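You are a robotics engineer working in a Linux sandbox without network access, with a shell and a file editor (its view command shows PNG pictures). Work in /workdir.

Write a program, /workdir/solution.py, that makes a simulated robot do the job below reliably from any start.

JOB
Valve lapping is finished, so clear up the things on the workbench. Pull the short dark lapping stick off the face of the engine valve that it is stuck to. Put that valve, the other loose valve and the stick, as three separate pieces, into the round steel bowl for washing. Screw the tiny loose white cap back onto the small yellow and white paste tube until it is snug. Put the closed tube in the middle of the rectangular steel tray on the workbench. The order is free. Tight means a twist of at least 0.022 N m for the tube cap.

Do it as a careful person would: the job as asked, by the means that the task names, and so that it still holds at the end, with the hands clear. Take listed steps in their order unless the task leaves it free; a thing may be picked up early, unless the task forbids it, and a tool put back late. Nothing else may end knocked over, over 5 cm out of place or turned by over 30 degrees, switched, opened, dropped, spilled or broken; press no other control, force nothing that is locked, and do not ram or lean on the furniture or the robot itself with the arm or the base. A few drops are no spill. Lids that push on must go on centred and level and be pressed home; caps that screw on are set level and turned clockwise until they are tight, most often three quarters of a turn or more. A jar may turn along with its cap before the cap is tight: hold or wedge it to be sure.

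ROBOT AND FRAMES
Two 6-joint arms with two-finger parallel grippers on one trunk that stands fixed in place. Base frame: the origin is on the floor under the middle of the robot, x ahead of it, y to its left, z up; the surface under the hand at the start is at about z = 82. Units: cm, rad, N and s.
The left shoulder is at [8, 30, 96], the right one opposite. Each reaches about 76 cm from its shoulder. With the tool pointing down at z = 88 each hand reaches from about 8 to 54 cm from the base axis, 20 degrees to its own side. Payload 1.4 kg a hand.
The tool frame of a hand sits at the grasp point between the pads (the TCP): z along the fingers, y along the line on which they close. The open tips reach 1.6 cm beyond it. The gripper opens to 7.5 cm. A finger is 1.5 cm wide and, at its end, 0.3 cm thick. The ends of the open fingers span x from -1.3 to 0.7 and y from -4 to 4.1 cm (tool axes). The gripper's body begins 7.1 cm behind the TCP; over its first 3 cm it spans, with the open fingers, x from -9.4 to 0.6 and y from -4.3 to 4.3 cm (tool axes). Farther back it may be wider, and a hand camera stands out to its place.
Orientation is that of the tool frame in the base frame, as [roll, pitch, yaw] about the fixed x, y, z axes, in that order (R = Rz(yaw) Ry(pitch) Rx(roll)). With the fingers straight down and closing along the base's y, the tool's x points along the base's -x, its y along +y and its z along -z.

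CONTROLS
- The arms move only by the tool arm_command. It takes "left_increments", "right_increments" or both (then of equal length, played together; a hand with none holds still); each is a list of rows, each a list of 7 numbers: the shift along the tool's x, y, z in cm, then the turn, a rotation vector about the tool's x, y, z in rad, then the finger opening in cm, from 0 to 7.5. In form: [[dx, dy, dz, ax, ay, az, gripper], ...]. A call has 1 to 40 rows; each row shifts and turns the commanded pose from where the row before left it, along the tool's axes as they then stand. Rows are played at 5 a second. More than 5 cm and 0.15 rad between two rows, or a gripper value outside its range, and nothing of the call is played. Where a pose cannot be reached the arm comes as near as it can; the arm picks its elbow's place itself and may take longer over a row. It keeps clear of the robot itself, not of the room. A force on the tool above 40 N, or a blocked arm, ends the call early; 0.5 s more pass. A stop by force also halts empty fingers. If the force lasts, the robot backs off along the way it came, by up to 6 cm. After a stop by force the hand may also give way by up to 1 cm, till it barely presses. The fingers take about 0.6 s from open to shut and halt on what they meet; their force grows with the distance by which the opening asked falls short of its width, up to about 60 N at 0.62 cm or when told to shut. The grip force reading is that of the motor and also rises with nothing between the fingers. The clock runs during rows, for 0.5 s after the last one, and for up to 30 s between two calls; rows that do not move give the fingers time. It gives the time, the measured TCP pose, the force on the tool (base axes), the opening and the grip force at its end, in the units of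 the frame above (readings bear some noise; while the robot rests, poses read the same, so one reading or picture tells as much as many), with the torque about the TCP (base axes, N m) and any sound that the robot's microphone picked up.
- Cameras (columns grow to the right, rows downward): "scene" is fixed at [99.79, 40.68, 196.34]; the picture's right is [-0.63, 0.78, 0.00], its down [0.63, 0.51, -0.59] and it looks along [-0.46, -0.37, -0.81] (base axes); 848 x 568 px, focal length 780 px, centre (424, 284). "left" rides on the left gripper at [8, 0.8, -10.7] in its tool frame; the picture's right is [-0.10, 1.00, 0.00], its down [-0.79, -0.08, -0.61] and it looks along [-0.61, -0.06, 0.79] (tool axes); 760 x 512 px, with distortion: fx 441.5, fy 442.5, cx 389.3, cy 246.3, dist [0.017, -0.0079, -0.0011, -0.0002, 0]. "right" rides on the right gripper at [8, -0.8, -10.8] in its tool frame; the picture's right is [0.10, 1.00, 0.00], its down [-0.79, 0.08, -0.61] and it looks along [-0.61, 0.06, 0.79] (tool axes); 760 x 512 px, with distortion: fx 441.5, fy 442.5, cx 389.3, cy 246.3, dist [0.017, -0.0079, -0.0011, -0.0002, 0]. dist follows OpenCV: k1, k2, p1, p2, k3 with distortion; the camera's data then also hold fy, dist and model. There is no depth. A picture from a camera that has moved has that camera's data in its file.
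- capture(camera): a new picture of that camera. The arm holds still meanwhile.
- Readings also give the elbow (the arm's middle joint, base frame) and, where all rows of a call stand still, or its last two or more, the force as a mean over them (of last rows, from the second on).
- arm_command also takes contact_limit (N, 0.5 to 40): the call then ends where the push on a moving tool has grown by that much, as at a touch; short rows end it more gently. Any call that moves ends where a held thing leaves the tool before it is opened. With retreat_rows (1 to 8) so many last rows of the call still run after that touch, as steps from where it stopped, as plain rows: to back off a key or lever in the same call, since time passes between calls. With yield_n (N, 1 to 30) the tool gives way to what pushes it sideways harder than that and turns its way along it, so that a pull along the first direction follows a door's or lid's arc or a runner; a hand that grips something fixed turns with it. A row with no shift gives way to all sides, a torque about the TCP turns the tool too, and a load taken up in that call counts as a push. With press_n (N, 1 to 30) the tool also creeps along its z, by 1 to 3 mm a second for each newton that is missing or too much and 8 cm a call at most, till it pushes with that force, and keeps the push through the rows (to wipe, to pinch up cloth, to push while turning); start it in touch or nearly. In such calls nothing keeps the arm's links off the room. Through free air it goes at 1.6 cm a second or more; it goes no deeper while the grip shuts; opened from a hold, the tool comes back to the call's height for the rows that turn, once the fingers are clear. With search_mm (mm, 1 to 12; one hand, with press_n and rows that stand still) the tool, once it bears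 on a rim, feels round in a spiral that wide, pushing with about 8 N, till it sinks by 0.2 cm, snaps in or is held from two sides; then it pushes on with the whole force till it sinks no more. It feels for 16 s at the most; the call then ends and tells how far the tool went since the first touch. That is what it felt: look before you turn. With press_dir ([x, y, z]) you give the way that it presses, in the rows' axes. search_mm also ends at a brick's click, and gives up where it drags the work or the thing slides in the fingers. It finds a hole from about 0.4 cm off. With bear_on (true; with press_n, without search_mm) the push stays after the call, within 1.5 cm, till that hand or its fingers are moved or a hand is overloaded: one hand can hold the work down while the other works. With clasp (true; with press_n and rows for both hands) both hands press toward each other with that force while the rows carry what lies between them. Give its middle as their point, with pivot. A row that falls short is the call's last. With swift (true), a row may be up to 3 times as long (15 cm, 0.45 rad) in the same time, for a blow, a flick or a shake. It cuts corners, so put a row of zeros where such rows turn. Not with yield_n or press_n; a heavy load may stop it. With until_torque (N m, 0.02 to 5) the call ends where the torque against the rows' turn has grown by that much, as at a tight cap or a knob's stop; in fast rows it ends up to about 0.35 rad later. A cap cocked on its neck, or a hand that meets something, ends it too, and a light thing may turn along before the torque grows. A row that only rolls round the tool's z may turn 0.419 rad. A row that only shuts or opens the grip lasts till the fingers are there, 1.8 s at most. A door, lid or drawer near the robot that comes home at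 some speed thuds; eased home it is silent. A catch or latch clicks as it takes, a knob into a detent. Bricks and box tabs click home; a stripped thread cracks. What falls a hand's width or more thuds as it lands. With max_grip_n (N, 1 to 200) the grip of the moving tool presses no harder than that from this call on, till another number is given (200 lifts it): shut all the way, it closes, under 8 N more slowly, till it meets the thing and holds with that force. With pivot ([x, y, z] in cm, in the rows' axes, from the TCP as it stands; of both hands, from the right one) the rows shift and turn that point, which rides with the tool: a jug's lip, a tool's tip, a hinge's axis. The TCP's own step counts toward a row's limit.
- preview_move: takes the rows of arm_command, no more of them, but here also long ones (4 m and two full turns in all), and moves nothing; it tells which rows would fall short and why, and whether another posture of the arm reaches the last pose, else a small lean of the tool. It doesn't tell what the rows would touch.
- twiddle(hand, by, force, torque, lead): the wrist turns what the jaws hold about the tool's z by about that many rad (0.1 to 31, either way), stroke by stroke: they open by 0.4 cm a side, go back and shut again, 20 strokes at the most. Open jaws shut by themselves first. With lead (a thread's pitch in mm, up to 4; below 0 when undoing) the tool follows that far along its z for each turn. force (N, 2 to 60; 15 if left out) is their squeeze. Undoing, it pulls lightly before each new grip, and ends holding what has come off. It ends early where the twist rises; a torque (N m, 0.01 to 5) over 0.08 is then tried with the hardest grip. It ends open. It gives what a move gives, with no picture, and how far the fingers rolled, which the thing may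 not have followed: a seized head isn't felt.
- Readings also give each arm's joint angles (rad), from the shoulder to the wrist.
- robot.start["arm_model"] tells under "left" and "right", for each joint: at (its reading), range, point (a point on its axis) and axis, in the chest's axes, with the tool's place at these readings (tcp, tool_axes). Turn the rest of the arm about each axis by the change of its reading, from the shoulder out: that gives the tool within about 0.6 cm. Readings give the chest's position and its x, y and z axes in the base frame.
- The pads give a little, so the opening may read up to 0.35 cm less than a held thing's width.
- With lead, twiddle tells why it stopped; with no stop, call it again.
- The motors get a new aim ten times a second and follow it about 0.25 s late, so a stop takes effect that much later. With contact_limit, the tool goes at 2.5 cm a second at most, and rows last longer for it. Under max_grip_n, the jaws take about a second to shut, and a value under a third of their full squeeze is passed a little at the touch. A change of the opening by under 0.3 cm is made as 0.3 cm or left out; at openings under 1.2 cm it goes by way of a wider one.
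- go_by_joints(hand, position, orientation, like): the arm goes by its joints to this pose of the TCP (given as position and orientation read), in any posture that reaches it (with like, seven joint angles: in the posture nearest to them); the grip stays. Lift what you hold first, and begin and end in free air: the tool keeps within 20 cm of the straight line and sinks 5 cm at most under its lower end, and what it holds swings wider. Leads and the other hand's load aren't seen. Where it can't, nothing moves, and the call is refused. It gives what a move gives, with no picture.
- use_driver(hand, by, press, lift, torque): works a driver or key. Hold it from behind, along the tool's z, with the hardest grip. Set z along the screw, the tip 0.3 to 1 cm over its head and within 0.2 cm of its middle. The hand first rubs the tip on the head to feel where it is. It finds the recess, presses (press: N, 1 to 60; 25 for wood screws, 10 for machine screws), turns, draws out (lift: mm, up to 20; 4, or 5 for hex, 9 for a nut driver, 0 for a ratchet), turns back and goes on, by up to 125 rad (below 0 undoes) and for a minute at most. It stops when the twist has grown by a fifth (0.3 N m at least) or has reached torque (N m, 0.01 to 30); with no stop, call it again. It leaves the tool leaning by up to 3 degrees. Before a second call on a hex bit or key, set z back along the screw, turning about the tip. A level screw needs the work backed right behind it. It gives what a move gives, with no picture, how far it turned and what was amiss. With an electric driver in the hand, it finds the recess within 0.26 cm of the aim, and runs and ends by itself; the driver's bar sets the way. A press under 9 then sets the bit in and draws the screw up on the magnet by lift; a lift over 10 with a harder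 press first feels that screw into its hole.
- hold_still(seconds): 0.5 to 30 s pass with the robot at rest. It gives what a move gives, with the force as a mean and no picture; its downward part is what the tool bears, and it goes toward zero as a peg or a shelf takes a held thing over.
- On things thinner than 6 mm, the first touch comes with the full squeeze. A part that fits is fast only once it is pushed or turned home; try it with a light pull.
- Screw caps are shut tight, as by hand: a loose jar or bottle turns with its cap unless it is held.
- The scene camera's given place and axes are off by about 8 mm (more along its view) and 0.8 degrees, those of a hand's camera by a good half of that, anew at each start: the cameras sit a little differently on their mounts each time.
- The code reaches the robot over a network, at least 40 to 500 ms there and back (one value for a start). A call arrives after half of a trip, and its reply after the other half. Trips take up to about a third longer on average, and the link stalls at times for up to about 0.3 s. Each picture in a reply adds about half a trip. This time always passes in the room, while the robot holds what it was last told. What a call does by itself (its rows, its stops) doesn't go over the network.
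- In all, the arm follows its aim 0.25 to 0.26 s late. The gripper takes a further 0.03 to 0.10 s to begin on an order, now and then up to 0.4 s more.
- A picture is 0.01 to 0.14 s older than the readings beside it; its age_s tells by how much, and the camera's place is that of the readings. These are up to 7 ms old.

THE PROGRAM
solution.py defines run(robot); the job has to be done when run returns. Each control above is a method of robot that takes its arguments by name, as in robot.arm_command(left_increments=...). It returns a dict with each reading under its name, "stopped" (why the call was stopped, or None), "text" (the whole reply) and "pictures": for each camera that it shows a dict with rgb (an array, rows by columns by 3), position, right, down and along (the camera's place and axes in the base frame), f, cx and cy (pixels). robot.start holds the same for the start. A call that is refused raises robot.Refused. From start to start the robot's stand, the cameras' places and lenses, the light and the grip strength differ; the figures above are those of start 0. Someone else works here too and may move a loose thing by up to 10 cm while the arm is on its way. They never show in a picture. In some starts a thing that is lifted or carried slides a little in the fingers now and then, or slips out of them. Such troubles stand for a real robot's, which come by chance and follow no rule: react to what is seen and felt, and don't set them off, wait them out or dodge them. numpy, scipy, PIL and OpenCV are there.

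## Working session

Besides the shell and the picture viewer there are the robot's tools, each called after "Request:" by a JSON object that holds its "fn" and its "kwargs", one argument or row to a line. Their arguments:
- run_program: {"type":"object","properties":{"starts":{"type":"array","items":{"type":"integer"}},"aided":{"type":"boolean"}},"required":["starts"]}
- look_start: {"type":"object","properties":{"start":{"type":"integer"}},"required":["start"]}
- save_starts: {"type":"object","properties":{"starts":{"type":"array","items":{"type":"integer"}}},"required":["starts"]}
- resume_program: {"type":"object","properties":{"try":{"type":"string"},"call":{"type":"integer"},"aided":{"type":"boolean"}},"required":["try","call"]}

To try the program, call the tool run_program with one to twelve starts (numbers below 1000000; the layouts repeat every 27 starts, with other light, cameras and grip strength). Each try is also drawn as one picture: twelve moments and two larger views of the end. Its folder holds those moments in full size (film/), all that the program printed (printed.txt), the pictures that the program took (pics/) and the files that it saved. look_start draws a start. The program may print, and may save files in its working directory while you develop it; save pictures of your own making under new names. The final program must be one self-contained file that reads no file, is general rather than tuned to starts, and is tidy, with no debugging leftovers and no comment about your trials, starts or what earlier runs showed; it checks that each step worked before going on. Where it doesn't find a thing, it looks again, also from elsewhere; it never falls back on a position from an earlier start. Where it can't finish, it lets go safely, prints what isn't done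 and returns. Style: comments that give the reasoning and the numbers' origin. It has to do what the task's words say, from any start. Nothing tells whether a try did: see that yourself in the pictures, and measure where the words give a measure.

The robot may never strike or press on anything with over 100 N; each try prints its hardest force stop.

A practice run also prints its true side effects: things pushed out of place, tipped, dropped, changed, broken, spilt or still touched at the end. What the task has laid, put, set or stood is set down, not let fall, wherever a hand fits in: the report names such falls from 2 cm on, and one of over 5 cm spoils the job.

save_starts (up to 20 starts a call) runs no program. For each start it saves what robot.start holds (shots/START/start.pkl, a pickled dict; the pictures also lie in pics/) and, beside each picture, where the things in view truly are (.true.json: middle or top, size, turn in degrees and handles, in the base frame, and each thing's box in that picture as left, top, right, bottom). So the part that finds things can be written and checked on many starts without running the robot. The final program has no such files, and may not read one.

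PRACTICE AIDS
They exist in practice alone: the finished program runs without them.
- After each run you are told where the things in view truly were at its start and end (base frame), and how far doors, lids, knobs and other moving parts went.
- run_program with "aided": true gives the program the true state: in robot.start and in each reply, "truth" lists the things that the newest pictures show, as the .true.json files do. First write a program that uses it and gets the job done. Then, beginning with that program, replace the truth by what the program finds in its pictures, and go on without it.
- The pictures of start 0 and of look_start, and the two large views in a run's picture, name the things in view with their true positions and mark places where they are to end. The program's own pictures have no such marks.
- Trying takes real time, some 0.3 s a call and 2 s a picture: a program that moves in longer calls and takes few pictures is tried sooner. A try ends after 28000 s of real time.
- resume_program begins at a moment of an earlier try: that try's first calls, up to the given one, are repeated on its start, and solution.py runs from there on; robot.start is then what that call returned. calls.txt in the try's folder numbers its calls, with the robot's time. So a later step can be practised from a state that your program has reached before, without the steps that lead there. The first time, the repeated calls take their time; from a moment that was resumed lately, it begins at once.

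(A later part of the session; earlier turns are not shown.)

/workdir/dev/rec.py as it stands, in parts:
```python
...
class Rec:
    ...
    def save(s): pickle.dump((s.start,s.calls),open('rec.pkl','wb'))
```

```bash
cd /workdir && wc -l src/* && cat src/d_job.py | sed -n 1,420p
```

```text
  397 src/a_core.py
  432 src/b_things.py
  257 src/c_motion.py
  710 src/d_job.py
 1796 total
from c_motion import *  # BUILD: drop


# ---------------------------------------------------------------- the job

# How each thing is taken: where along its axis, the opening to come down with, the squeeze
# in N and the width that the shut fingers then read. Tube and cap give, so they are held gently;
# the freed valve's thin stem has to bear the pull of the suction cup, so it gets the full squeeze.
GRIPS = {LOOSE_VALVE: (2.4, 2.4, 40, 0.4), FREED_VALVE: (2.4, 2.4, 200, 0.4), STICK: (-3.1, 2.6, 40, 0.7),
         PAIR: (-3.1, 2.6, 40, 0.7), TUBE: (-1.8, 4.6, 20, 2.7), CAP: (0.42, 3.2, 10, 1.41)}

# The least fits at which a thing counts as seen; they lie below what it scores in hand pictures.
GLIMPSED = 0.45  # from afar it fits by 0.55 or more
SEEN_HELD = 0.45  # between the fingers by 0.56 or more
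SEEN_IN = 0.37  # in a vessel its edges score 0.43 to 0.65, and bare steel 0.35 at most

# Joint readings that turn each joint both ways and show both cameras the middle of the bench.
SURVEY = np.array([[0.3, 0.0, 1.8, 1.25, 1.6, 0.3], [0.35, 0.75, 0.9, 1.2, 1.7, -1.2],
                   [0.75, 0.3, 1.5, 1.05, 1.55, -1.1], [0.8, 0.4, 1.3, 1.35, 1.6, 0.65],
                   [0.75, 0.5, 1.3, 1.2, 1.55, 1.7], [0.45, 0.25, 1.95, 0.4, 0.9, 0.5]])
# Points to look at, a picture's free part apart, that cover all that the hands reach.
SWEEP = [(x, y) for x in (34, 46, 58) for y in (-26, -9, 9, 26)]


class Missing(Setback):
    """A thing has been looked for all over the bench in vain."""


def rolled(T, up):
    """The pose of a round thing, turned about its axis so that its z is nearest to `up`."""
    y = unit(np.cross(up, T[:3, 0]))
    return pose(T[:3, 3], np.c_[T[:3, 0], y, np.cross(T[:3, 0], y)])


def about_x(angle, shift=0.0):
    return step([shift, 0, 0, angle, 0, 0])


def in_hand(tool):
    """The freedom of a held thing: it can slide and swivel between the pads, and little else."""
    return tool, np.array([0.3, 0.1, 0.3, 0.04, 0.1, 0.03])


class Job:
    def __init__(self, robot):
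        self.link = Link(robot)
        self.left, self.right = self.arms = [Arm(self.link, side) for side in ("left", "right")]
        self.known = {}  # where each thing on the bench was last seen
        self.stowed = {BOWL: [], TRAY: []}  # what has been seen to lie in each vessel
        self.unchecked = set()  # what has left the fingers over its vessel and not been seen to lie well
        self.apart = False  # whether the stick is off its valve
        self.capped = False  # whether the cap sits on the tube, tight or not

    def other(self, arm):
        return self.right if arm is self.left else self.left

    def besides(self, *shapes):
        return {shape: T for shape, T in self.known.items() if shape not in shapes}

    # ------------------------------------------------------------ looking

    def survey(self):
        """Calibrate both arms on the wood's grain, and get a first idea of where things are."""
        views = []
        for arm in self.arms[::-1]:
            for q in SURVEY:
                arm.swing(q, {})
                views.append(arm.view())
            arm.swing(arm.PARKED, {})
            if calibrate_mount(arm, [view for view in views if view.arm is arm]) < 0.7:  # a true fit gives 0.95
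                raise Setback(f"the {arm.side} camera does not show its fingers clearly")
        for view in views:
            view.locate()
        if calibrate_arms(self.arms, views) < 200:  # a tenth of what the wood offers
            raise Setback("too few marks on the bench top agree")
        for shape in (BOWL, TRAY, TUBE, PAIR, LOOSE_VALVE, CAP):
            T, fit = search(shape, views, self.known)
            if fit > GLIMPSED:
                self.known[shape] = T

    def notice(self, shape, views, guess=None):
        """Search near views for a thing, and remember where it is.

        A thing fits by 0.75 or more, in shade or half hidden by 0.58; parts of other things fit
        by up to 0.69. So the farther it is from its last place, the better it has to fit."""
        last = self.known.get(shape)
        T, fit = search(shape, views, self.besides(shape), last if guess is None else guess)
        way = np.inf if T is None or last is None else np.linalg.norm(middle_of(shape, T) - middle_of(shape, last))
        seen = fit > np.interp(way, (10, 25), (0.55, 0.71))
        if seen:
            self.known[shape] = T
        return seen

    def outlined(self, shape, views):
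        """Whether a thing's edges show where it has just been seen; the hand's shade spoils its colours."""
        T, fit = fit_lying(shape, self.known[shape], views)
        seen = fit > 0.42  # 0.49 or more where it lies, 0.36 at most on bare wood
        if seen:
            self.known[shape] = T
        return seen

    def look_at(self, point, far, side=0.0):
        """A steep view from about `far` with the point in its upper half, which the fingers leave
        free. `side` is the turn of the hand that is preferred."""
        sight = unit(np.array([-0.39, 0, 0.92]))  # in the tool frame, 15 degrees over the camera's axis
        aim = np.array([8, 0, -10.7]) + far * sight
        for arm in sorted(self.arms, key=lambda arm: 25 * (arm.load is not None) - arm.mirror * point[1]):
            ahead = np.arctan2(*(point - arm.points[0])[1::-1])
            options = []
            for turn, tilt in itertools.product(np.arange(-1.95, 2, 0.65), np.arange(-0.2, 0.75, 0.1)):
                R = downward(ahead, tilt) @ rot([0, 0, turn])
                options.append((0.25 * abs(turn - side) + np.arccos(-R[2] @ sight), pose(point - R @ aim, R)))
            tool = self.choose(arm, options, arm.hull(), self.known, 2.5, 1.5)
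            if tool is not None:
                self.go(arm, tool)
                return [arm.view()]
        return []

    def find(self, shape):
        """Look where a thing was last seen, then all over the bench, nearest places first."""
        def look_closely(T):
            return self.notice(shape, self.look_at(middle_of(shape, T), 30 if isinstance(shape, Vessel) else 23), T)

        if shape in self.known and look_closely(self.known[shape]):
            return
        last = middle_of(shape, self.known[shape])[:2] if shape in self.known else np.mean(SWEEP, axis=0)
        for spot in [last] + sorted(SWEEP, key=lambda spot: np.linalg.norm(spot - last)):
            T, fit = search(shape, self.look_at(np.r_[spot, BENCH], 32), self.besides(shape))
            if fit > GLIMPSED and look_closely(T):
                return
        self.known.pop(shape, None)
        raise Missing(f"the {shape.name} is nowhere to be seen")

    def seen_in(self, vessel, shape):
        """The pose of a thing that is meant to be in a vessel, beside those put in before."""
        for side in (-2, 2, 0):  # a hand turned aside brings its camera farthest over the near wall
            views = self.look_at(self.known[vessel][:3, 3], 28, side) if vessel in self.known else []
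            if not (views and self.notice(vessel, views)):
                self.find(vessel)
                continue
            look_into(vessel, self.known[vessel], views[0])
            # The two valves pass for each other; the stick goes first since it is the plainest.
            pieces = sorted(self.stowed[vessel] + [shape], key=lambda piece: piece is not STICK)
            found = {piece: on_floor(piece, vessel, self.known[vessel], views[0]) for piece in pieces}
            if all(fit > SEEN_IN for _, fit in found.values()):
                return found[shape][0]
        self.unchecked.discard(shape)
        raise Setback(f"the {shape.name} is not seen in the {vessel.name}")

    def measure(self, things):
        """Fit things (shape, pose, freedom, holder) to both hand cameras' views, and bring the right
        arm's calibration into line with the left one's. Returns the poses and how well they fit."""
        views = [arm.view() for arm in self.arms]
        poses, fits, shift = fit_outlines([thing[:2] for thing in things], [thing[2] for thing in things], views,
                                          [self.arms.index(thing[3]) for thing in things])
        if min(fits) > SEEN_HELD:
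            self.right.shift_calibration(shift)
        return poses, fits

    def measure_loads(self):
        """See how the things sit in the fingers now; they may have slid."""
        arms = [arm for arm in self.arms if arm.load is not None]
        for arm in arms:
            arm.check_hold()
        poses, fits = self.measure([(arm.load, arm.tool @ arm.grip, in_hand(arm.tool), arm) for arm in arms])
        for arm, fit in zip(arms, fits):
            if fit <= SEEN_HELD:
                raise Setback(f"the {arm.load.name} is not seen clearly in the {arm.side} hand")
        for arm, T in zip(arms, poses):
            arm.grip = inv(arm.tool) @ T

    # ------------------------------------------------------------ planning

    def choose(self, arm, options, hull, things, wanted=0.8, least=0.15, also=lambda tool: True):
        """The cheapest of (cost, tool pose) that is in reach and clear, or None.
        A narrow gap costs extra, and so does a stretched arm."""
        if not options:
            return None
        costs, tools = zip(*options)
        free = room(np.array([apply(tool, hull) for tool in tools]), things)
        costs = costs + np.maximum(wanted - free, 0)
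        best, lowest = None, np.inf
        for k in np.argsort(costs):
            q = arm.reach(tools[k]) if costs[k] < lowest and free[k] > least else None
            cost = np.inf if q is None else costs[k] + 2 * max(arm.BENT - q[ELBOW], 0)
            if cost < lowest and also(tools[k]):
                best, lowest = tools[k], cost
        return best

    def grasp_for(self, arm, shape, T, any_way=False):
        """The tool pose for taking a lying thing as the next step needs it, or just anyhow."""
        along, opening, _, width = GRIPS[shape]
        spot, floor = apply(T, [along, 0, 0]), apply(T, shape.hull)[:, 2].min()
        if abs(T[2, 0]) > 0.5:  # the cap on one of its faces
            ahead = np.arctan2(*(spot - arm.points[0])[1::-1])
            yaws = [(0.1 * abs(yaw), ahead + yaw) for yaw in np.arange(-1.8, 1.81, 0.3)]
        else:  # for the other hand, the nozzle has to point to the camera's side and the stem away from it
            needed = {} if any_way else {TUBE: [np.pi], PAIR: [0]}
            yaws = [(0, heading_of(T) + turn) for turn in needed.get(shape, [0, np.pi])]
        if not any_way and (shape is TUBE or T[2, 0] > 0.5):  # screwing needs tube and cap held straight
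            tilts, leans = [0], [0]
        else:
            tilts = (-0.65, -0.35, 0, 0.35, 0.65) if shape is CAP else (-0.2, 0, 0.18, 0.35, 0.5)
            leans = (0, -0.15, 0.15)
        options = []
        for (cost, yaw), tilt, lean in itertools.product(yaws, tilts, leans):
            R = downward(yaw, tilt, lean)
            if shape is CAP:  # its top toward the hand, as far as may be
                cost += 4 * (1 + R[:, 2] @ T[:3, 0])
            else:  # the bowl is so far out that the hand gets there tilted: take its pieces tilted, too
                cost += abs(tilt - 0.35 * (shape is not TUBE and not any_way))
            aim = spot + 0.6 * R[2, 0] * R[:, 0]  # toward the lower corner of the fingertips
            lowest = (hand_hull(width if lean == 0 else opening) @ R[2]).min()
            depth = (floor + 0.18 - lowest - aim[2]) / -R[2, 2]  # the fingertips just clear what it lies on
            if depth < (1.6 if shape is CAP else 1.42):  # they end at 1.6, and have to pass a stem's middle
                options.append((cost + 3 * abs(lean), pose(aim - depth * R[:, 2], R)))
        return self.choose(arm, options, hand_hull(opening), self.besides(shape),
                           also=lambda tool: arm.before(tool) is not None)

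    def put_for(self, arm, spots, floor, yaws, also=lambda T: True):
        """The tool pose for setting the load down with its middle over one of (cost, x, y)."""
        shape, hull = arm.load, arm.hull(arm.width + 1.2)
        resting = middle_of(shape, shape.rest)[2]
        tilts, leans = np.arange(-0.7 if shape is CAP else -0.2, 0.71, 0.1), np.arange(-0.45, 0.5, 0.15)
        options = []
        for (own, yaw), tilt, lean in itertools.product(yaws, tilts, leans):
            R = downward(yaw, tilt, lean)
            middle, z = R @ middle_of(shape, arm.grip), floor + 0.15 - (hull @ R[2]).min()
            fall = z + middle[2] - floor - resting  # how far its middle sinks once it is let go
            own += 0.5 * abs(lean) + fall + 20 * max(fall - 1.5, 0)
            if shape is CAP:  # as nearly upright as may be
                own -= 5 * R[2] @ arm.grip[:3, 0]
            options += [(own + cost, pose([x - middle[0], y - middle[1], z], R)) for cost, x, y in spots]
        options = sorted(options, key=lambda option: option[0])[:3000]
        return self.choose(arm, options, hull, self.known, also=lambda tool: also(tool @ arm.grip))

    def free_spots(self, x, y, radius):
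        """Places on the bench round (x, y), by their distance, with nothing within a radius."""
        grid = bench_grid((35, 47), (y - 12, y + 13), 3, BENCH + 0.5).reshape(-1, 3)
        gaps = [other.beyond_rim(apply(inv(T), grid)) for other, T in self.known.items()]
        free = np.min(gaps + [np.full(len(grid), radius)], axis=0)
        cost = 0.04 * np.hypot(grid[:, 0] - x, grid[:, 1] - y) + 0.5 * np.maximum(radius - free, 0)
        return [(cost[k], *grid[k, :2]) for k in np.argsort(cost)[:6]]

    def vessel_pose(self, arm, vessel, aside):
        """The tool pose for setting the load down in a vessel, `aside` from its middle."""
        centre = self.known[vessel][:3, 3]
        out = unit((centre - arm.points[0]) * [1, 1, 0])
        ahead = np.arctan2(out[1], out[0])
        # Pieces in the bowl lie side by side, so they keep to one direction.
        yaws = np.arange(-0.2, 0.21, 0.1) if vessel is BOWL else np.arange(-1.8, 1.81, 0.3)
        spots = [(0.5 * abs(shift) + abs(aside - across), *(centre + shift * out + across * np.cross(UP, out))[:2])
                 for shift in (0, -0.6, 0.6, -1.2) for across in {aside, 0.7 * aside}]
        floor = BENCH + vessel.floor + 0.2  # this far out, the hand's height is known to about that
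        tool = self.put_for(arm, spots, floor, [(0.05 * abs(yaw), ahead + yaw) for yaw in yaws])
        if tool is None:
            raise Setback(f"the {arm.side} hand cannot reach into the {vessel.name}")
        return tool

    # ------------------------------------------------------------ handling

    def park(self, arm):
        """Out of the other arm's way; a load waits low over the bench, where a slip does no harm."""
        if arm.load is None:
            if np.abs(arm.q - arm.PARKED).max() > 0.15:
                arm.swing(arm.PARKED, self.known)
        elif arm.mirror * arm.tool[1, 3] < 17:
            yaws = [(0.1 * abs(yaw), yaw) for yaw in np.arange(-1.2, 1.3, 0.4)]
            tool = self.put_for(arm, self.free_spots(38, arm.mirror * 30, 6), BENCH, yaws)
            if tool is None:
                raise Setback(f"the {arm.side} hand finds no place to wait")
            arm.travel(raised(tool, 2), self.known)

    def go(self, arm, tool):
        self.park(self.other(arm))
        arm.travel(tool, self.known)

    def shut_on(self, arm, shape, T):
        """Shut the fingers on a thing at T; their width tells whether they have it."""
        _, opening, force, width = GRIPS[shape]
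        arm.fingers(0, max_grip_n=force)
        if not abs(arm.width - width) < 0.2 + 0.15 * width:
            arm.fingers(opening)
            raise Setback(f"the {arm.side} hand missed the {shape.name}")
        grip = inv(arm.tool) @ T
        grip[1, 3] = 0  # the pads draw it to their middle
        arm.load, arm.load_width = shape, arm.width
        arm.grip = rolled(grip, [1, 0, 0] if shape is CAP else [0, 0, -1])
        self.known.pop(shape, None)

    def take(self, arm, shape, any_way=False):
        """Pick a thing up. It is looked at from just above and again between the fingers,
        since it may have been moved while the hand was on its way."""
        if arm.load is shape:
            return
        if self.other(arm).load is shape:
            self.lay_ready(self.other(arm), arm)
        self.free_hand(arm)
        sure = True
        for count in range(6):
            if not (sure and shape in self.known):
                self.find(shape)
            grasp = self.grasp_for(arm, shape, self.known[shape], any_way)
            if grasp is None:
                if any_way:
                    break
                self.bring_within_reach(arm, shape)
                continue
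            arm.opening = GRIPS[shape][1]
            self.go(arm, arm.before(grasp))
            was, views = self.known[shape], [arm.view()]
            sure = self.notice(shape, views) or (count > 0 and self.outlined(shape, views))
            if not sure or distance(was, self.known[shape]) > 1.2:
                continue
            grasp = self.known[shape] @ inv(was) @ grasp
            arm.settle(raised(grasp, 2.4), 0.25)
            arm.line(grasp, 0.5)
            sure = self.outlined(shape, [arm.view()])
            if not sure:
                arm.line(raised(arm.tool, 4))
                continue
            if (inv(grasp) @ arm.tool)[2, 3] < -0.2:  # a stretched arm tends to end high
                arm.settle(grasp, (0.5, 0.5, 0.2))
            self.shut_on(arm, shape, self.known[shape])
            arm.line(raised(arm.tool, 2.5), 0.8)
            arm.check_hold()
            return
        raise Setback(f"the {arm.side} hand gets no hold of the {shape.name}")

    def set_down(self, arm, tool, height):
        """From above, lower the load to a tool pose, let go and come back up.

        The fingers open just 0.6 cm a side, so that they push no neighbour away."""
        try:
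            arm.settle(raised(tool, 1.0), 0.3)
            arm.line(tool, 0.4)
        except Blocked:
            # A load that has swivelled, or meets another piece, touches down up to 4 cm early
            # and is let go there. A rim would stop the hand higher up.
            if np.linalg.norm((arm.tool - tool)[:3, 3]) > 4.6:
                raise
            tool = arm.tool
            arm.line(tool)  # takes the push off
        arm.check_hold()
        arm.fingers(arm.width + 1.2)
        self.note_release(arm)
        arm.follow([raised(tool, 0.7), raised(tool, 1.5)])
        arm.line(arm.over(tool, height))

    def note_release(self, arm):
        """Note where the load will have come to lie, now that it has left the fingers."""
        shape, T = arm.load, arm.tool @ arm.grip
        vessel = TRAY if shape is TUBE else BOWL
        if vessel in self.known and vessel.beyond_rim(apply(inv(self.known[vessel]), middle_of(shape, T))) < 1:
            self.unchecked.add(shape)
        else:
            self.known[shape] = at_rest(shape, T)
        arm.load = None

    def lay_on_bench(self, arm, y, also=lambda T: True):
        """Set the load down on a free spot near y, in a resting pose that `also` accepts."""
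        shape = arm.load
        yaws = [(0.05 * abs(yaw), yaw) for yaw in np.arange(-3, 3.1, 0.3)]
        tool = self.put_for(arm, self.free_spots(39, y, 6.5), BENCH, yaws, lambda T: also(at_rest(shape, T)))
        if tool is None:
            raise Setback(f"there is no place for the {shape.name} on the bench")
        self.go(arm, arm.over(tool, 3))
        self.set_down(arm, tool, 4.5)

    def free_hand(self, arm):
        if arm.load is not None:
            self.lay_on_bench(arm, 10 * arm.mirror)

    def lay_ready(self, carrier, taker):
        """Lay the carrier's load where the taker gets the hold on it that it needs."""
        shape = carrier.load
        self.lay_on_bench(carrier, 3 * taker.mirror, lambda T: self.grasp_for(taker, shape, T) is not None)

    def bring_within_reach(self, taker, shape):
        """Have either hand lay a thing anew that the taker cannot get the right hold on."""
        for carrier in (taker, self.other(taker)):
            if self.grasp_for(carrier, shape, self.known[shape], True) is not None:
                self.take(carrier, shape, True)
                self.lay_ready(carrier, taker)
                return
        self.find(shape)

    def put_into(self, arm, vessel, aside):
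        """Set the load down in a vessel, after a look from above at where that now is."""
        height, sure = vessel.height + 4, vessel in self.known
        for _ in range(4):
            if not sure:
                self.find(vessel)
            was, tool = self.known[vessel], self.vessel_pose(arm, vessel, aside)
            self.go(arm, arm.over(tool, height))
            arm.check_hold()
            sure = self.notice(vessel, [arm.view()])
            shift = (self.known[vessel] - was)[:3, 3]
            if sure and np.linalg.norm(shift) < 1.2:
                self.set_down(arm, pose(shift) @ tool, height)
                return
        raise Setback(f"the {vessel.name} is not where it was seen")

    def take_from(self, vessel, arm, shape):
        """Pick a thing up from a vessel's floor, if the fingers get at it there."""
        T = self.seen_in(vessel, shape)
        grasp = self.grasp_for(arm, shape, T, any_way=True)
        if grasp is not None:
            arm.opening = GRIPS[shape][1]
            self.go(arm, arm.over(grasp, vessel.height + 2.5))
            arm.settle(raised(grasp, 2.4), 0.25)
            arm.line(grasp, 0.5)
            self.shut_on(arm, shape, T)
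            self.unchecked.discard(shape)
            arm.line(raised(arm.tool, 2.5), 0.8)

    def stow(self, arm, shape, vessel, aside=0.0):
        """Put a thing into a vessel and see that it lies there. A piece that has slipped into the
        bowl stays in it; a tube that has slipped into the tray or lies amiss is set down anew."""
        if shape not in self.unchecked:
```

```bash
cd /workdir && sed -n 420,710p src/d_job.py
```

```text
        if shape not in self.unchecked:
            self.take(arm, shape, any_way=shape is TUBE)
        elif vessel is TRAY:
            self.take_from(vessel, arm, shape)
        if arm.load is shape:
            self.put_into(arm, vessel, aside)
        T = self.seen_in(vessel, shape)
        off = np.linalg.norm((middle_of(shape, T) - self.known[vessel][:3, 3])[:2])
        if vessel is TRAY and off > 1.5:  # about half the tube's width
            raise Setback(f"the {shape.name} lies {off:.1f} cm from the middle of the {vessel.name}")
        self.unchecked.discard(shape)
        self.stowed[vessel].append(shape)

    # ------------------------------------------------------------ the stick and its valve

    # The hands lean 50 degrees each to its own side, so that their bodies pass each other.
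    # The right one takes the stem deep between its pads: the cup may let go at its first touch.
    LEAN = np.radians(50)
    STEM_GRIP = about_x(2 * LEAN) @ pose([2.4, 0, 0.2], downward(0))

    def separate(self):
        """Pull the stick off its valve, unless a fall has parted them."""
        if not self.apart:
            try:
                self.take(self.left, PAIR)
            except Missing:
                self.find(STICK)
                self.find(FREED_VALVE)
            else:
                self.present_valve()
                self.pull_off()
            self.apart = True
        if self.right.load is FREED_VALVE:  # only the left hand reaches the bowl
            self.lay_ready(self.right, self.left)

    def stem_grip(self, back=0.0):
        """The right tool's pose on the stem of the valve that the left hand presents, or `back` short of it."""
        return self.left.tool @ self.left.grip @ self.STEM_GRIP @ pose([0, 0, -back])

    def present_valve(self):
        """Hold the stick level where both hands have room, and bring the right hand up to the valve.
        The lowest such place is preferred, in case a piece falls as the cup lets go."""
        left, right = self.left, self.right
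        options = []
        for x, y, z, yaw in itertools.product((36, 39, 42), (-8, -4, 0, 4, 8), (4.5, 6, 8), (-0.25, 0, 0.25)):
            T = pose([x, y, BENCH + z], rot(yaw * UP))
            options.append((0.03 * np.hypot(x - 39, y) + 0.15 * z + abs(yaw), T @ about_x(-self.LEAN) @ inv(left.grip)))

        def right_fits(tool):
            second = tool @ left.grip @ self.STEM_GRIP
            return right.reach(second) is not None and room(apply(second, hand_hull(3.0)), self.known) > 1.2

        tool = self.choose(left, options, left.hull(), self.known, 2, 1.2, right_fits)
        if tool is None:
            raise Setback("there is no room for both hands")
        self.go(left, tool)
        left.settle(tool, 0.3)
        left.check_hold()
        right.opening = 3.0
        right.travel(self.stem_grip(6), self.known)

    def pull_off(self):
        """Take the stem with the right hand and draw it straight away from the stick."""
        left, right = self.left, self.right
        try:
            for back in (2.5, 0):
                right.settle(self.stem_grip(back), 0.25)
                self.measure_loads()
            right.settle(self.stem_grip(), (0.3, 0.05, 0.3))
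            self.shut_on(right, FREED_VALVE, left.tool @ left.grip)
            self.draw_apart()
            left.load = STICK
            self.measure_loads()  # had either only slid in the fingers, it would not be seen where it was taken
        except Setback:
            if "pop" not in self.link.sounds:  # then they are still one thing, for one hand to keep
                keeper = left if left.holds() else right
                self.other(keeper).let_go(3.0)
                keeper.load = PAIR if keeper.holds() else None
            raise
        finally:
            right.back_off(4)

    def draw_apart(self):
        """Pull ever harder along the stick, until the hands have truly moved 2.5 cm apart."""
        left, right = self.left, self.right
        along, first = (left.tool @ left.grip)[:3, 0], right.tool
        start = (right.tool - left.tool)[:3, 3] @ along
        for reach in (3.5, 6.5, 9.5):  # the two arms in series pull with about 2.5 N for each cm
            right.follow([pose(way * along) @ first for way in np.arange(reach - 3, reach + 0.1, 0.5)])
            if (right.tool - left.tool)[:3, 3] @ along - start > 2.5:
                return
        right.line(first)
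        raise Setback("the stick does not come off")

    # ------------------------------------------------------------ the tube and its cap

    # The tube is held nozzle up, leaning 20 degrees toward the left arm.
    TUBE_HOLD = pose([34, 3, 95.5], rot([0, 0, np.radians(30)]) @ rot([np.radians(-20), 0, 0])
                     @ np.array([[0, -1, 0], [0, 0, -1], [1, 0, 0.0]]))
    # Turns of the left hand about the nozzle: a stroke's start and end, which keep it clear
    # of the right hand, and where both cameras see cap and nozzle.
    FIRST, LOOK, LAST = np.radians([-125, -175, -260])
    CAP_GRIP = pose([0, 0, 1.78], np.array([[0, 0, 1], [0, 1, 0], [-1, 0, 0.0]]))

    def over_nozzle(self, turn, height):
        """The left tool's pose with the cap's mouth at a height over the nozzle's tip."""
        grip = self.left.grip if self.left.load is CAP else self.CAP_GRIP
        return self.right.tool @ self.right.grip @ about_x(turn, height) @ inv(grip)

    def move_cap(self, start, end):
        """Move the left hand along and about the nozzle, between two (turn, height)."""
        count = int(max(abs(end[0] - start[0]) / 0.12, abs(end[1] - start[1]) / 0.4)) + 2
        self.left.follow([self.over_nozzle(*way) for way in np.linspace(start, end, count)])

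    def take_cap(self):
        """Take the cap with its mouth away from the hand. One that has fallen over is first
        righted by quarter turns: taken with the hand tilted one way, set down tilted the other."""
        for _ in range(6):
            self.take(self.left, CAP)
            if self.left.grip[2, 0] < -0.97:
                return
            self.lay_on_bench(self.left, 8)
        raise Setback("the cap does not stand up")

    def close_tube(self):
        """The right hand holds the tube against the twist while the left one screws the cap on."""
        left, right = self.left, self.right
        if not self.capped:
            try:
                self.take_cap()
            except Missing:
                self.capped = True  # it may have been left on the nozzle, which is looked at next
        self.take(right, TUBE)
        self.go(right, self.TUBE_HOLD @ inv(right.grip))
        right.settle(self.TUBE_HOLD @ inv(right.grip), 0.4)
        right.check_hold()
        if self.capped:
            left.opening = 2.8
        left.travel(self.over_nozzle(self.LOOK, 4), self.known)
        try:
            if not self.capped:
                self.bring_cap()
                self.catch_thread(0.3)
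            elif (depth := self.cap_depth()) < 0.38:  # then it may only be resting on the nozzle
                self.grip_cap(depth)
                self.catch_thread(-depth)
            self.tighten_cap()
        finally:
            if self.capped:
                left.let_go(2.8)
            left.back_off(4)

    def bring_cap(self):
        """Bring the cap level over the nozzle, guided by both cameras."""
        for height in (1.3, 0.6):
            self.left.settle(self.over_nozzle(self.LOOK, height), 0.2)
            self.measure_loads()
        self.move_cap((self.LOOK, 0.6), (self.FIRST, 0.6))
        self.left.settle(self.over_nozzle(self.FIRST, 0.3), (0.1, 0.1, 0.25))

    def grip_cap(self, depth):
        """Take hold of the cap on the nozzle, at the start of a stroke."""
        left, right = self.left, self.right
        self.move_cap((self.LOOK, 1.2), (self.FIRST, 1.2))
        left.settle(self.over_nozzle(self.FIRST, -depth), (0.15, 0.12, 0.2))
        self.shut_on(left, CAP, right.tool @ right.grip @ about_x(self.FIRST, -depth))
        left.grip = self.CAP_GRIP

    def leave_cap(self, turn, depth):
        """Let go of the cap on the nozzle, and lift the fingers off it before they turn back."""
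        self.left.let_go(2.8)
        self.move_cap((turn, -depth), (self.LAST, 1.2))
        self.move_cap((self.LAST, 1.2), (self.LOOK, 1.2))

    def catch_thread(self, height):
        """Press the cap on, give it a first stroke, and pull lightly to feel that the thread holds it."""
        left, right = self.left, self.right
        self.capped = True  # should it leave the fingers now, it stays on the nozzle
        # The cap seats 0.2 cm down; a command 0.9 cm past that presses it with about 3 N.
        self.move_cap((self.FIRST, height), (self.FIRST, -1.1))
        self.move_cap((self.FIRST, -0.9), (self.LAST, -0.9))
        self.move_cap((self.LAST, -0.9), (self.LAST, 0.9))
        left.check_hold()
        if (inv(right.tool @ right.grip) @ left.tool @ left.grip)[0, 3] > 0.3:
            self.capped = False
            raise Setback("the cap has not caught the thread")
        left.line(self.over_nozzle(self.LAST, -0.27))
        self.leave_cap(self.LAST, 0.27)

    def cap_depth(self):
        """How far the cap's mouth is below the nozzle's tip."""
        right = self.right
        self.left.settle(self.over_nozzle(self.LOOK, 1.2), 0.3)
        right.check_hold()
        tube = right.tool @ right.grip
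        on_nozzle = tube, np.array([0.2, 0.15, 0.15, 0.001, 0.03, 0.03])
        (tube, cap), fits = self.measure([(TUBE, tube, in_hand(right.tool), right),
                                          (CAP, tube @ about_x(0, -0.38), on_nozzle, right)])
        if min(fits) <= SEEN_HELD:
            self.capped = False
            raise Setback("the cap is not seen clearly on the tube")
        right.grip = inv(right.tool) @ tube
        return -(inv(tube) @ cap)[0, 3]

    def turn_cap(self, depth):
        """Give the cap one clockwise stroke. Returns how far the fingers turned on it."""
        self.grip_cap(depth)
        first = self.left.tool
        try:
            self.move_cap((self.FIRST, -depth - 0.1), (self.LAST, -depth - 0.3))
        except Setback:
            if self.left.holds():  # otherwise the pads have just slid off the cap, which its thread holds
                raise
        turned = np.linalg.norm(turn_of(self.left.tool @ inv(first)))
        self.leave_cap(self.FIRST - turned, depth)
        return turned

    def tighten_cap(self):
        """Turn the cap in strokes until it is down and the pads slip on it.

        Squeezing with 10 N they slip at about 0.1 N m: well over the 0.022 N m asked for,
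        and too little to strip the thread. A free cap sinks 0.13 cm in 3.8 rad and seats
        about 0.55 cm deep; the depth is measured to some 0.02 cm."""
        turned, depth, earlier = 0.0, self.cap_depth(), []
        for _ in range(10):
            earlier.append((turned, depth))
            turned += self.turn_cap(depth)
            depth = self.cap_depth()
            if depth > 0.42 and any(turned - then > 3.8 and depth - was < 0.05 for then, was in earlier):
                return
        raise Setback("the cap does not get tight")

    # ------------------------------------------------------------ setbacks

    def recover(self, afresh):
        """Note what has left the fingers and lift the hands clear; `afresh` also empties them."""
        if "pop" in self.link.sounds:  # the suction cup has let go
            self.apart = True
            self.known.pop(PAIR, None)
        for arm in self.arms:
            if arm.load is PAIR and self.apart:
                arm.load = STICK
            if arm.load is not None and not arm.holds():
                self.note_release(arm)
        for arm in self.arms:
            points = apply(arm.tool, arm.hull())
            in_vessel = any(vessel.beyond_rim(apply(inv(T), arm.tool[:3, 3])) < 0
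                            for vessel, T in self.known.items() if vessel in self.stowed)
            lift = BENCH + (7.5 if in_vessel else 2.5) - points[:, 2].min()
            if lift > 0.5:
                arm.line(raised(arm.tool, lift))
        if afresh:
            for arm in self.arms:
                self.free_hand(arm)
            self.recover(afresh=False)  # the cup may have let go meanwhile

    def attempt(self, step, *arguments):
        """Try a step until it works. Every other new try starts from the things on the bench."""
        for count in range(5):
            try:
                if count:
                    self.recover(afresh=count % 2 == 0)
                step(*arguments)
                return True
            except Setback as setback:
                print(f"Setback: {setback}.")
        return False

    def finish(self):
        """Set down whatever is still held, and take both hands out of the way."""
        self.recover(afresh=True)
        for arm in self.arms:
            self.park(arm)


def run(robot):
    job = Job(robot)
    left, right = job.arms
    if not job.attempt(job.survey):
        print("Not done: anything; the cameras could not be calibrated.")
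        return
    # The pieces go 2.2 cm apart, so that they lie side by side on the bowl's floor.
    done = {"the loose valve into the bowl": job.attempt(job.stow, left, LOOSE_VALVE, BOWL, 2.2)}
    apart = done["the stick off its valve"] = job.attempt(job.separate)
    done["the stick into the bowl"] = apart and job.attempt(job.stow, left, STICK, BOWL, 0.0)
    done["the freed valve into the bowl"] = apart and job.attempt(job.stow, left, FREED_VALVE, BOWL, -2.2)
    closed = done["the cap tight on the tube"] = job.attempt(job.close_tube)
    done["the closed tube in the middle of the tray"] = closed and job.attempt(job.stow, right, TUBE, TRAY)
    done["the hands clear"] = job.attempt(job.finish)
    left_over = [step for step, worked in done.items() if not worked]
    print("Not done: " + "; ".join(left_over) + "." if left_over else "The job is done.")
```

View /workdir/runs/045_start603/pics/130_left.png

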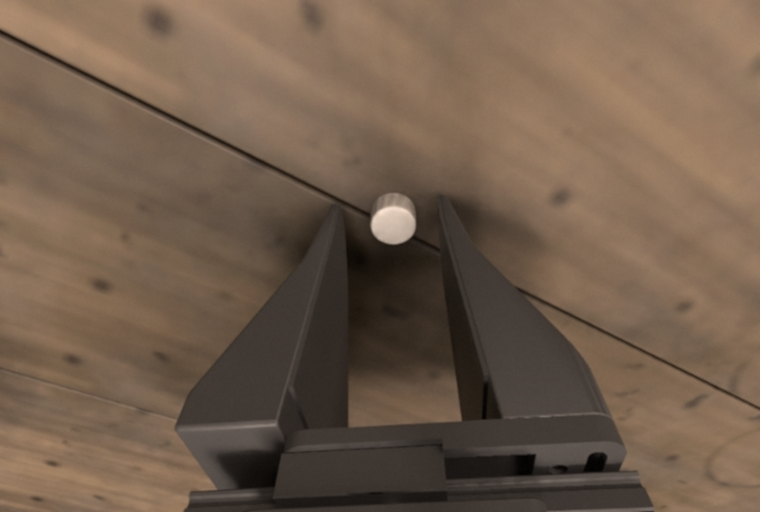

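```bash
cd /workdir && python3 -c "
from PIL import Image
ims=[Image.open(f'runs/045_start603/pics/{n}_left.png') for n in ('116','124')]
W=Image.new('RGB',(1520,512))
for i,im in enumerate(ims): W.paste(im,(760*i,0))
W.save('dev/o.png')
"
```

```text
(no output)
```

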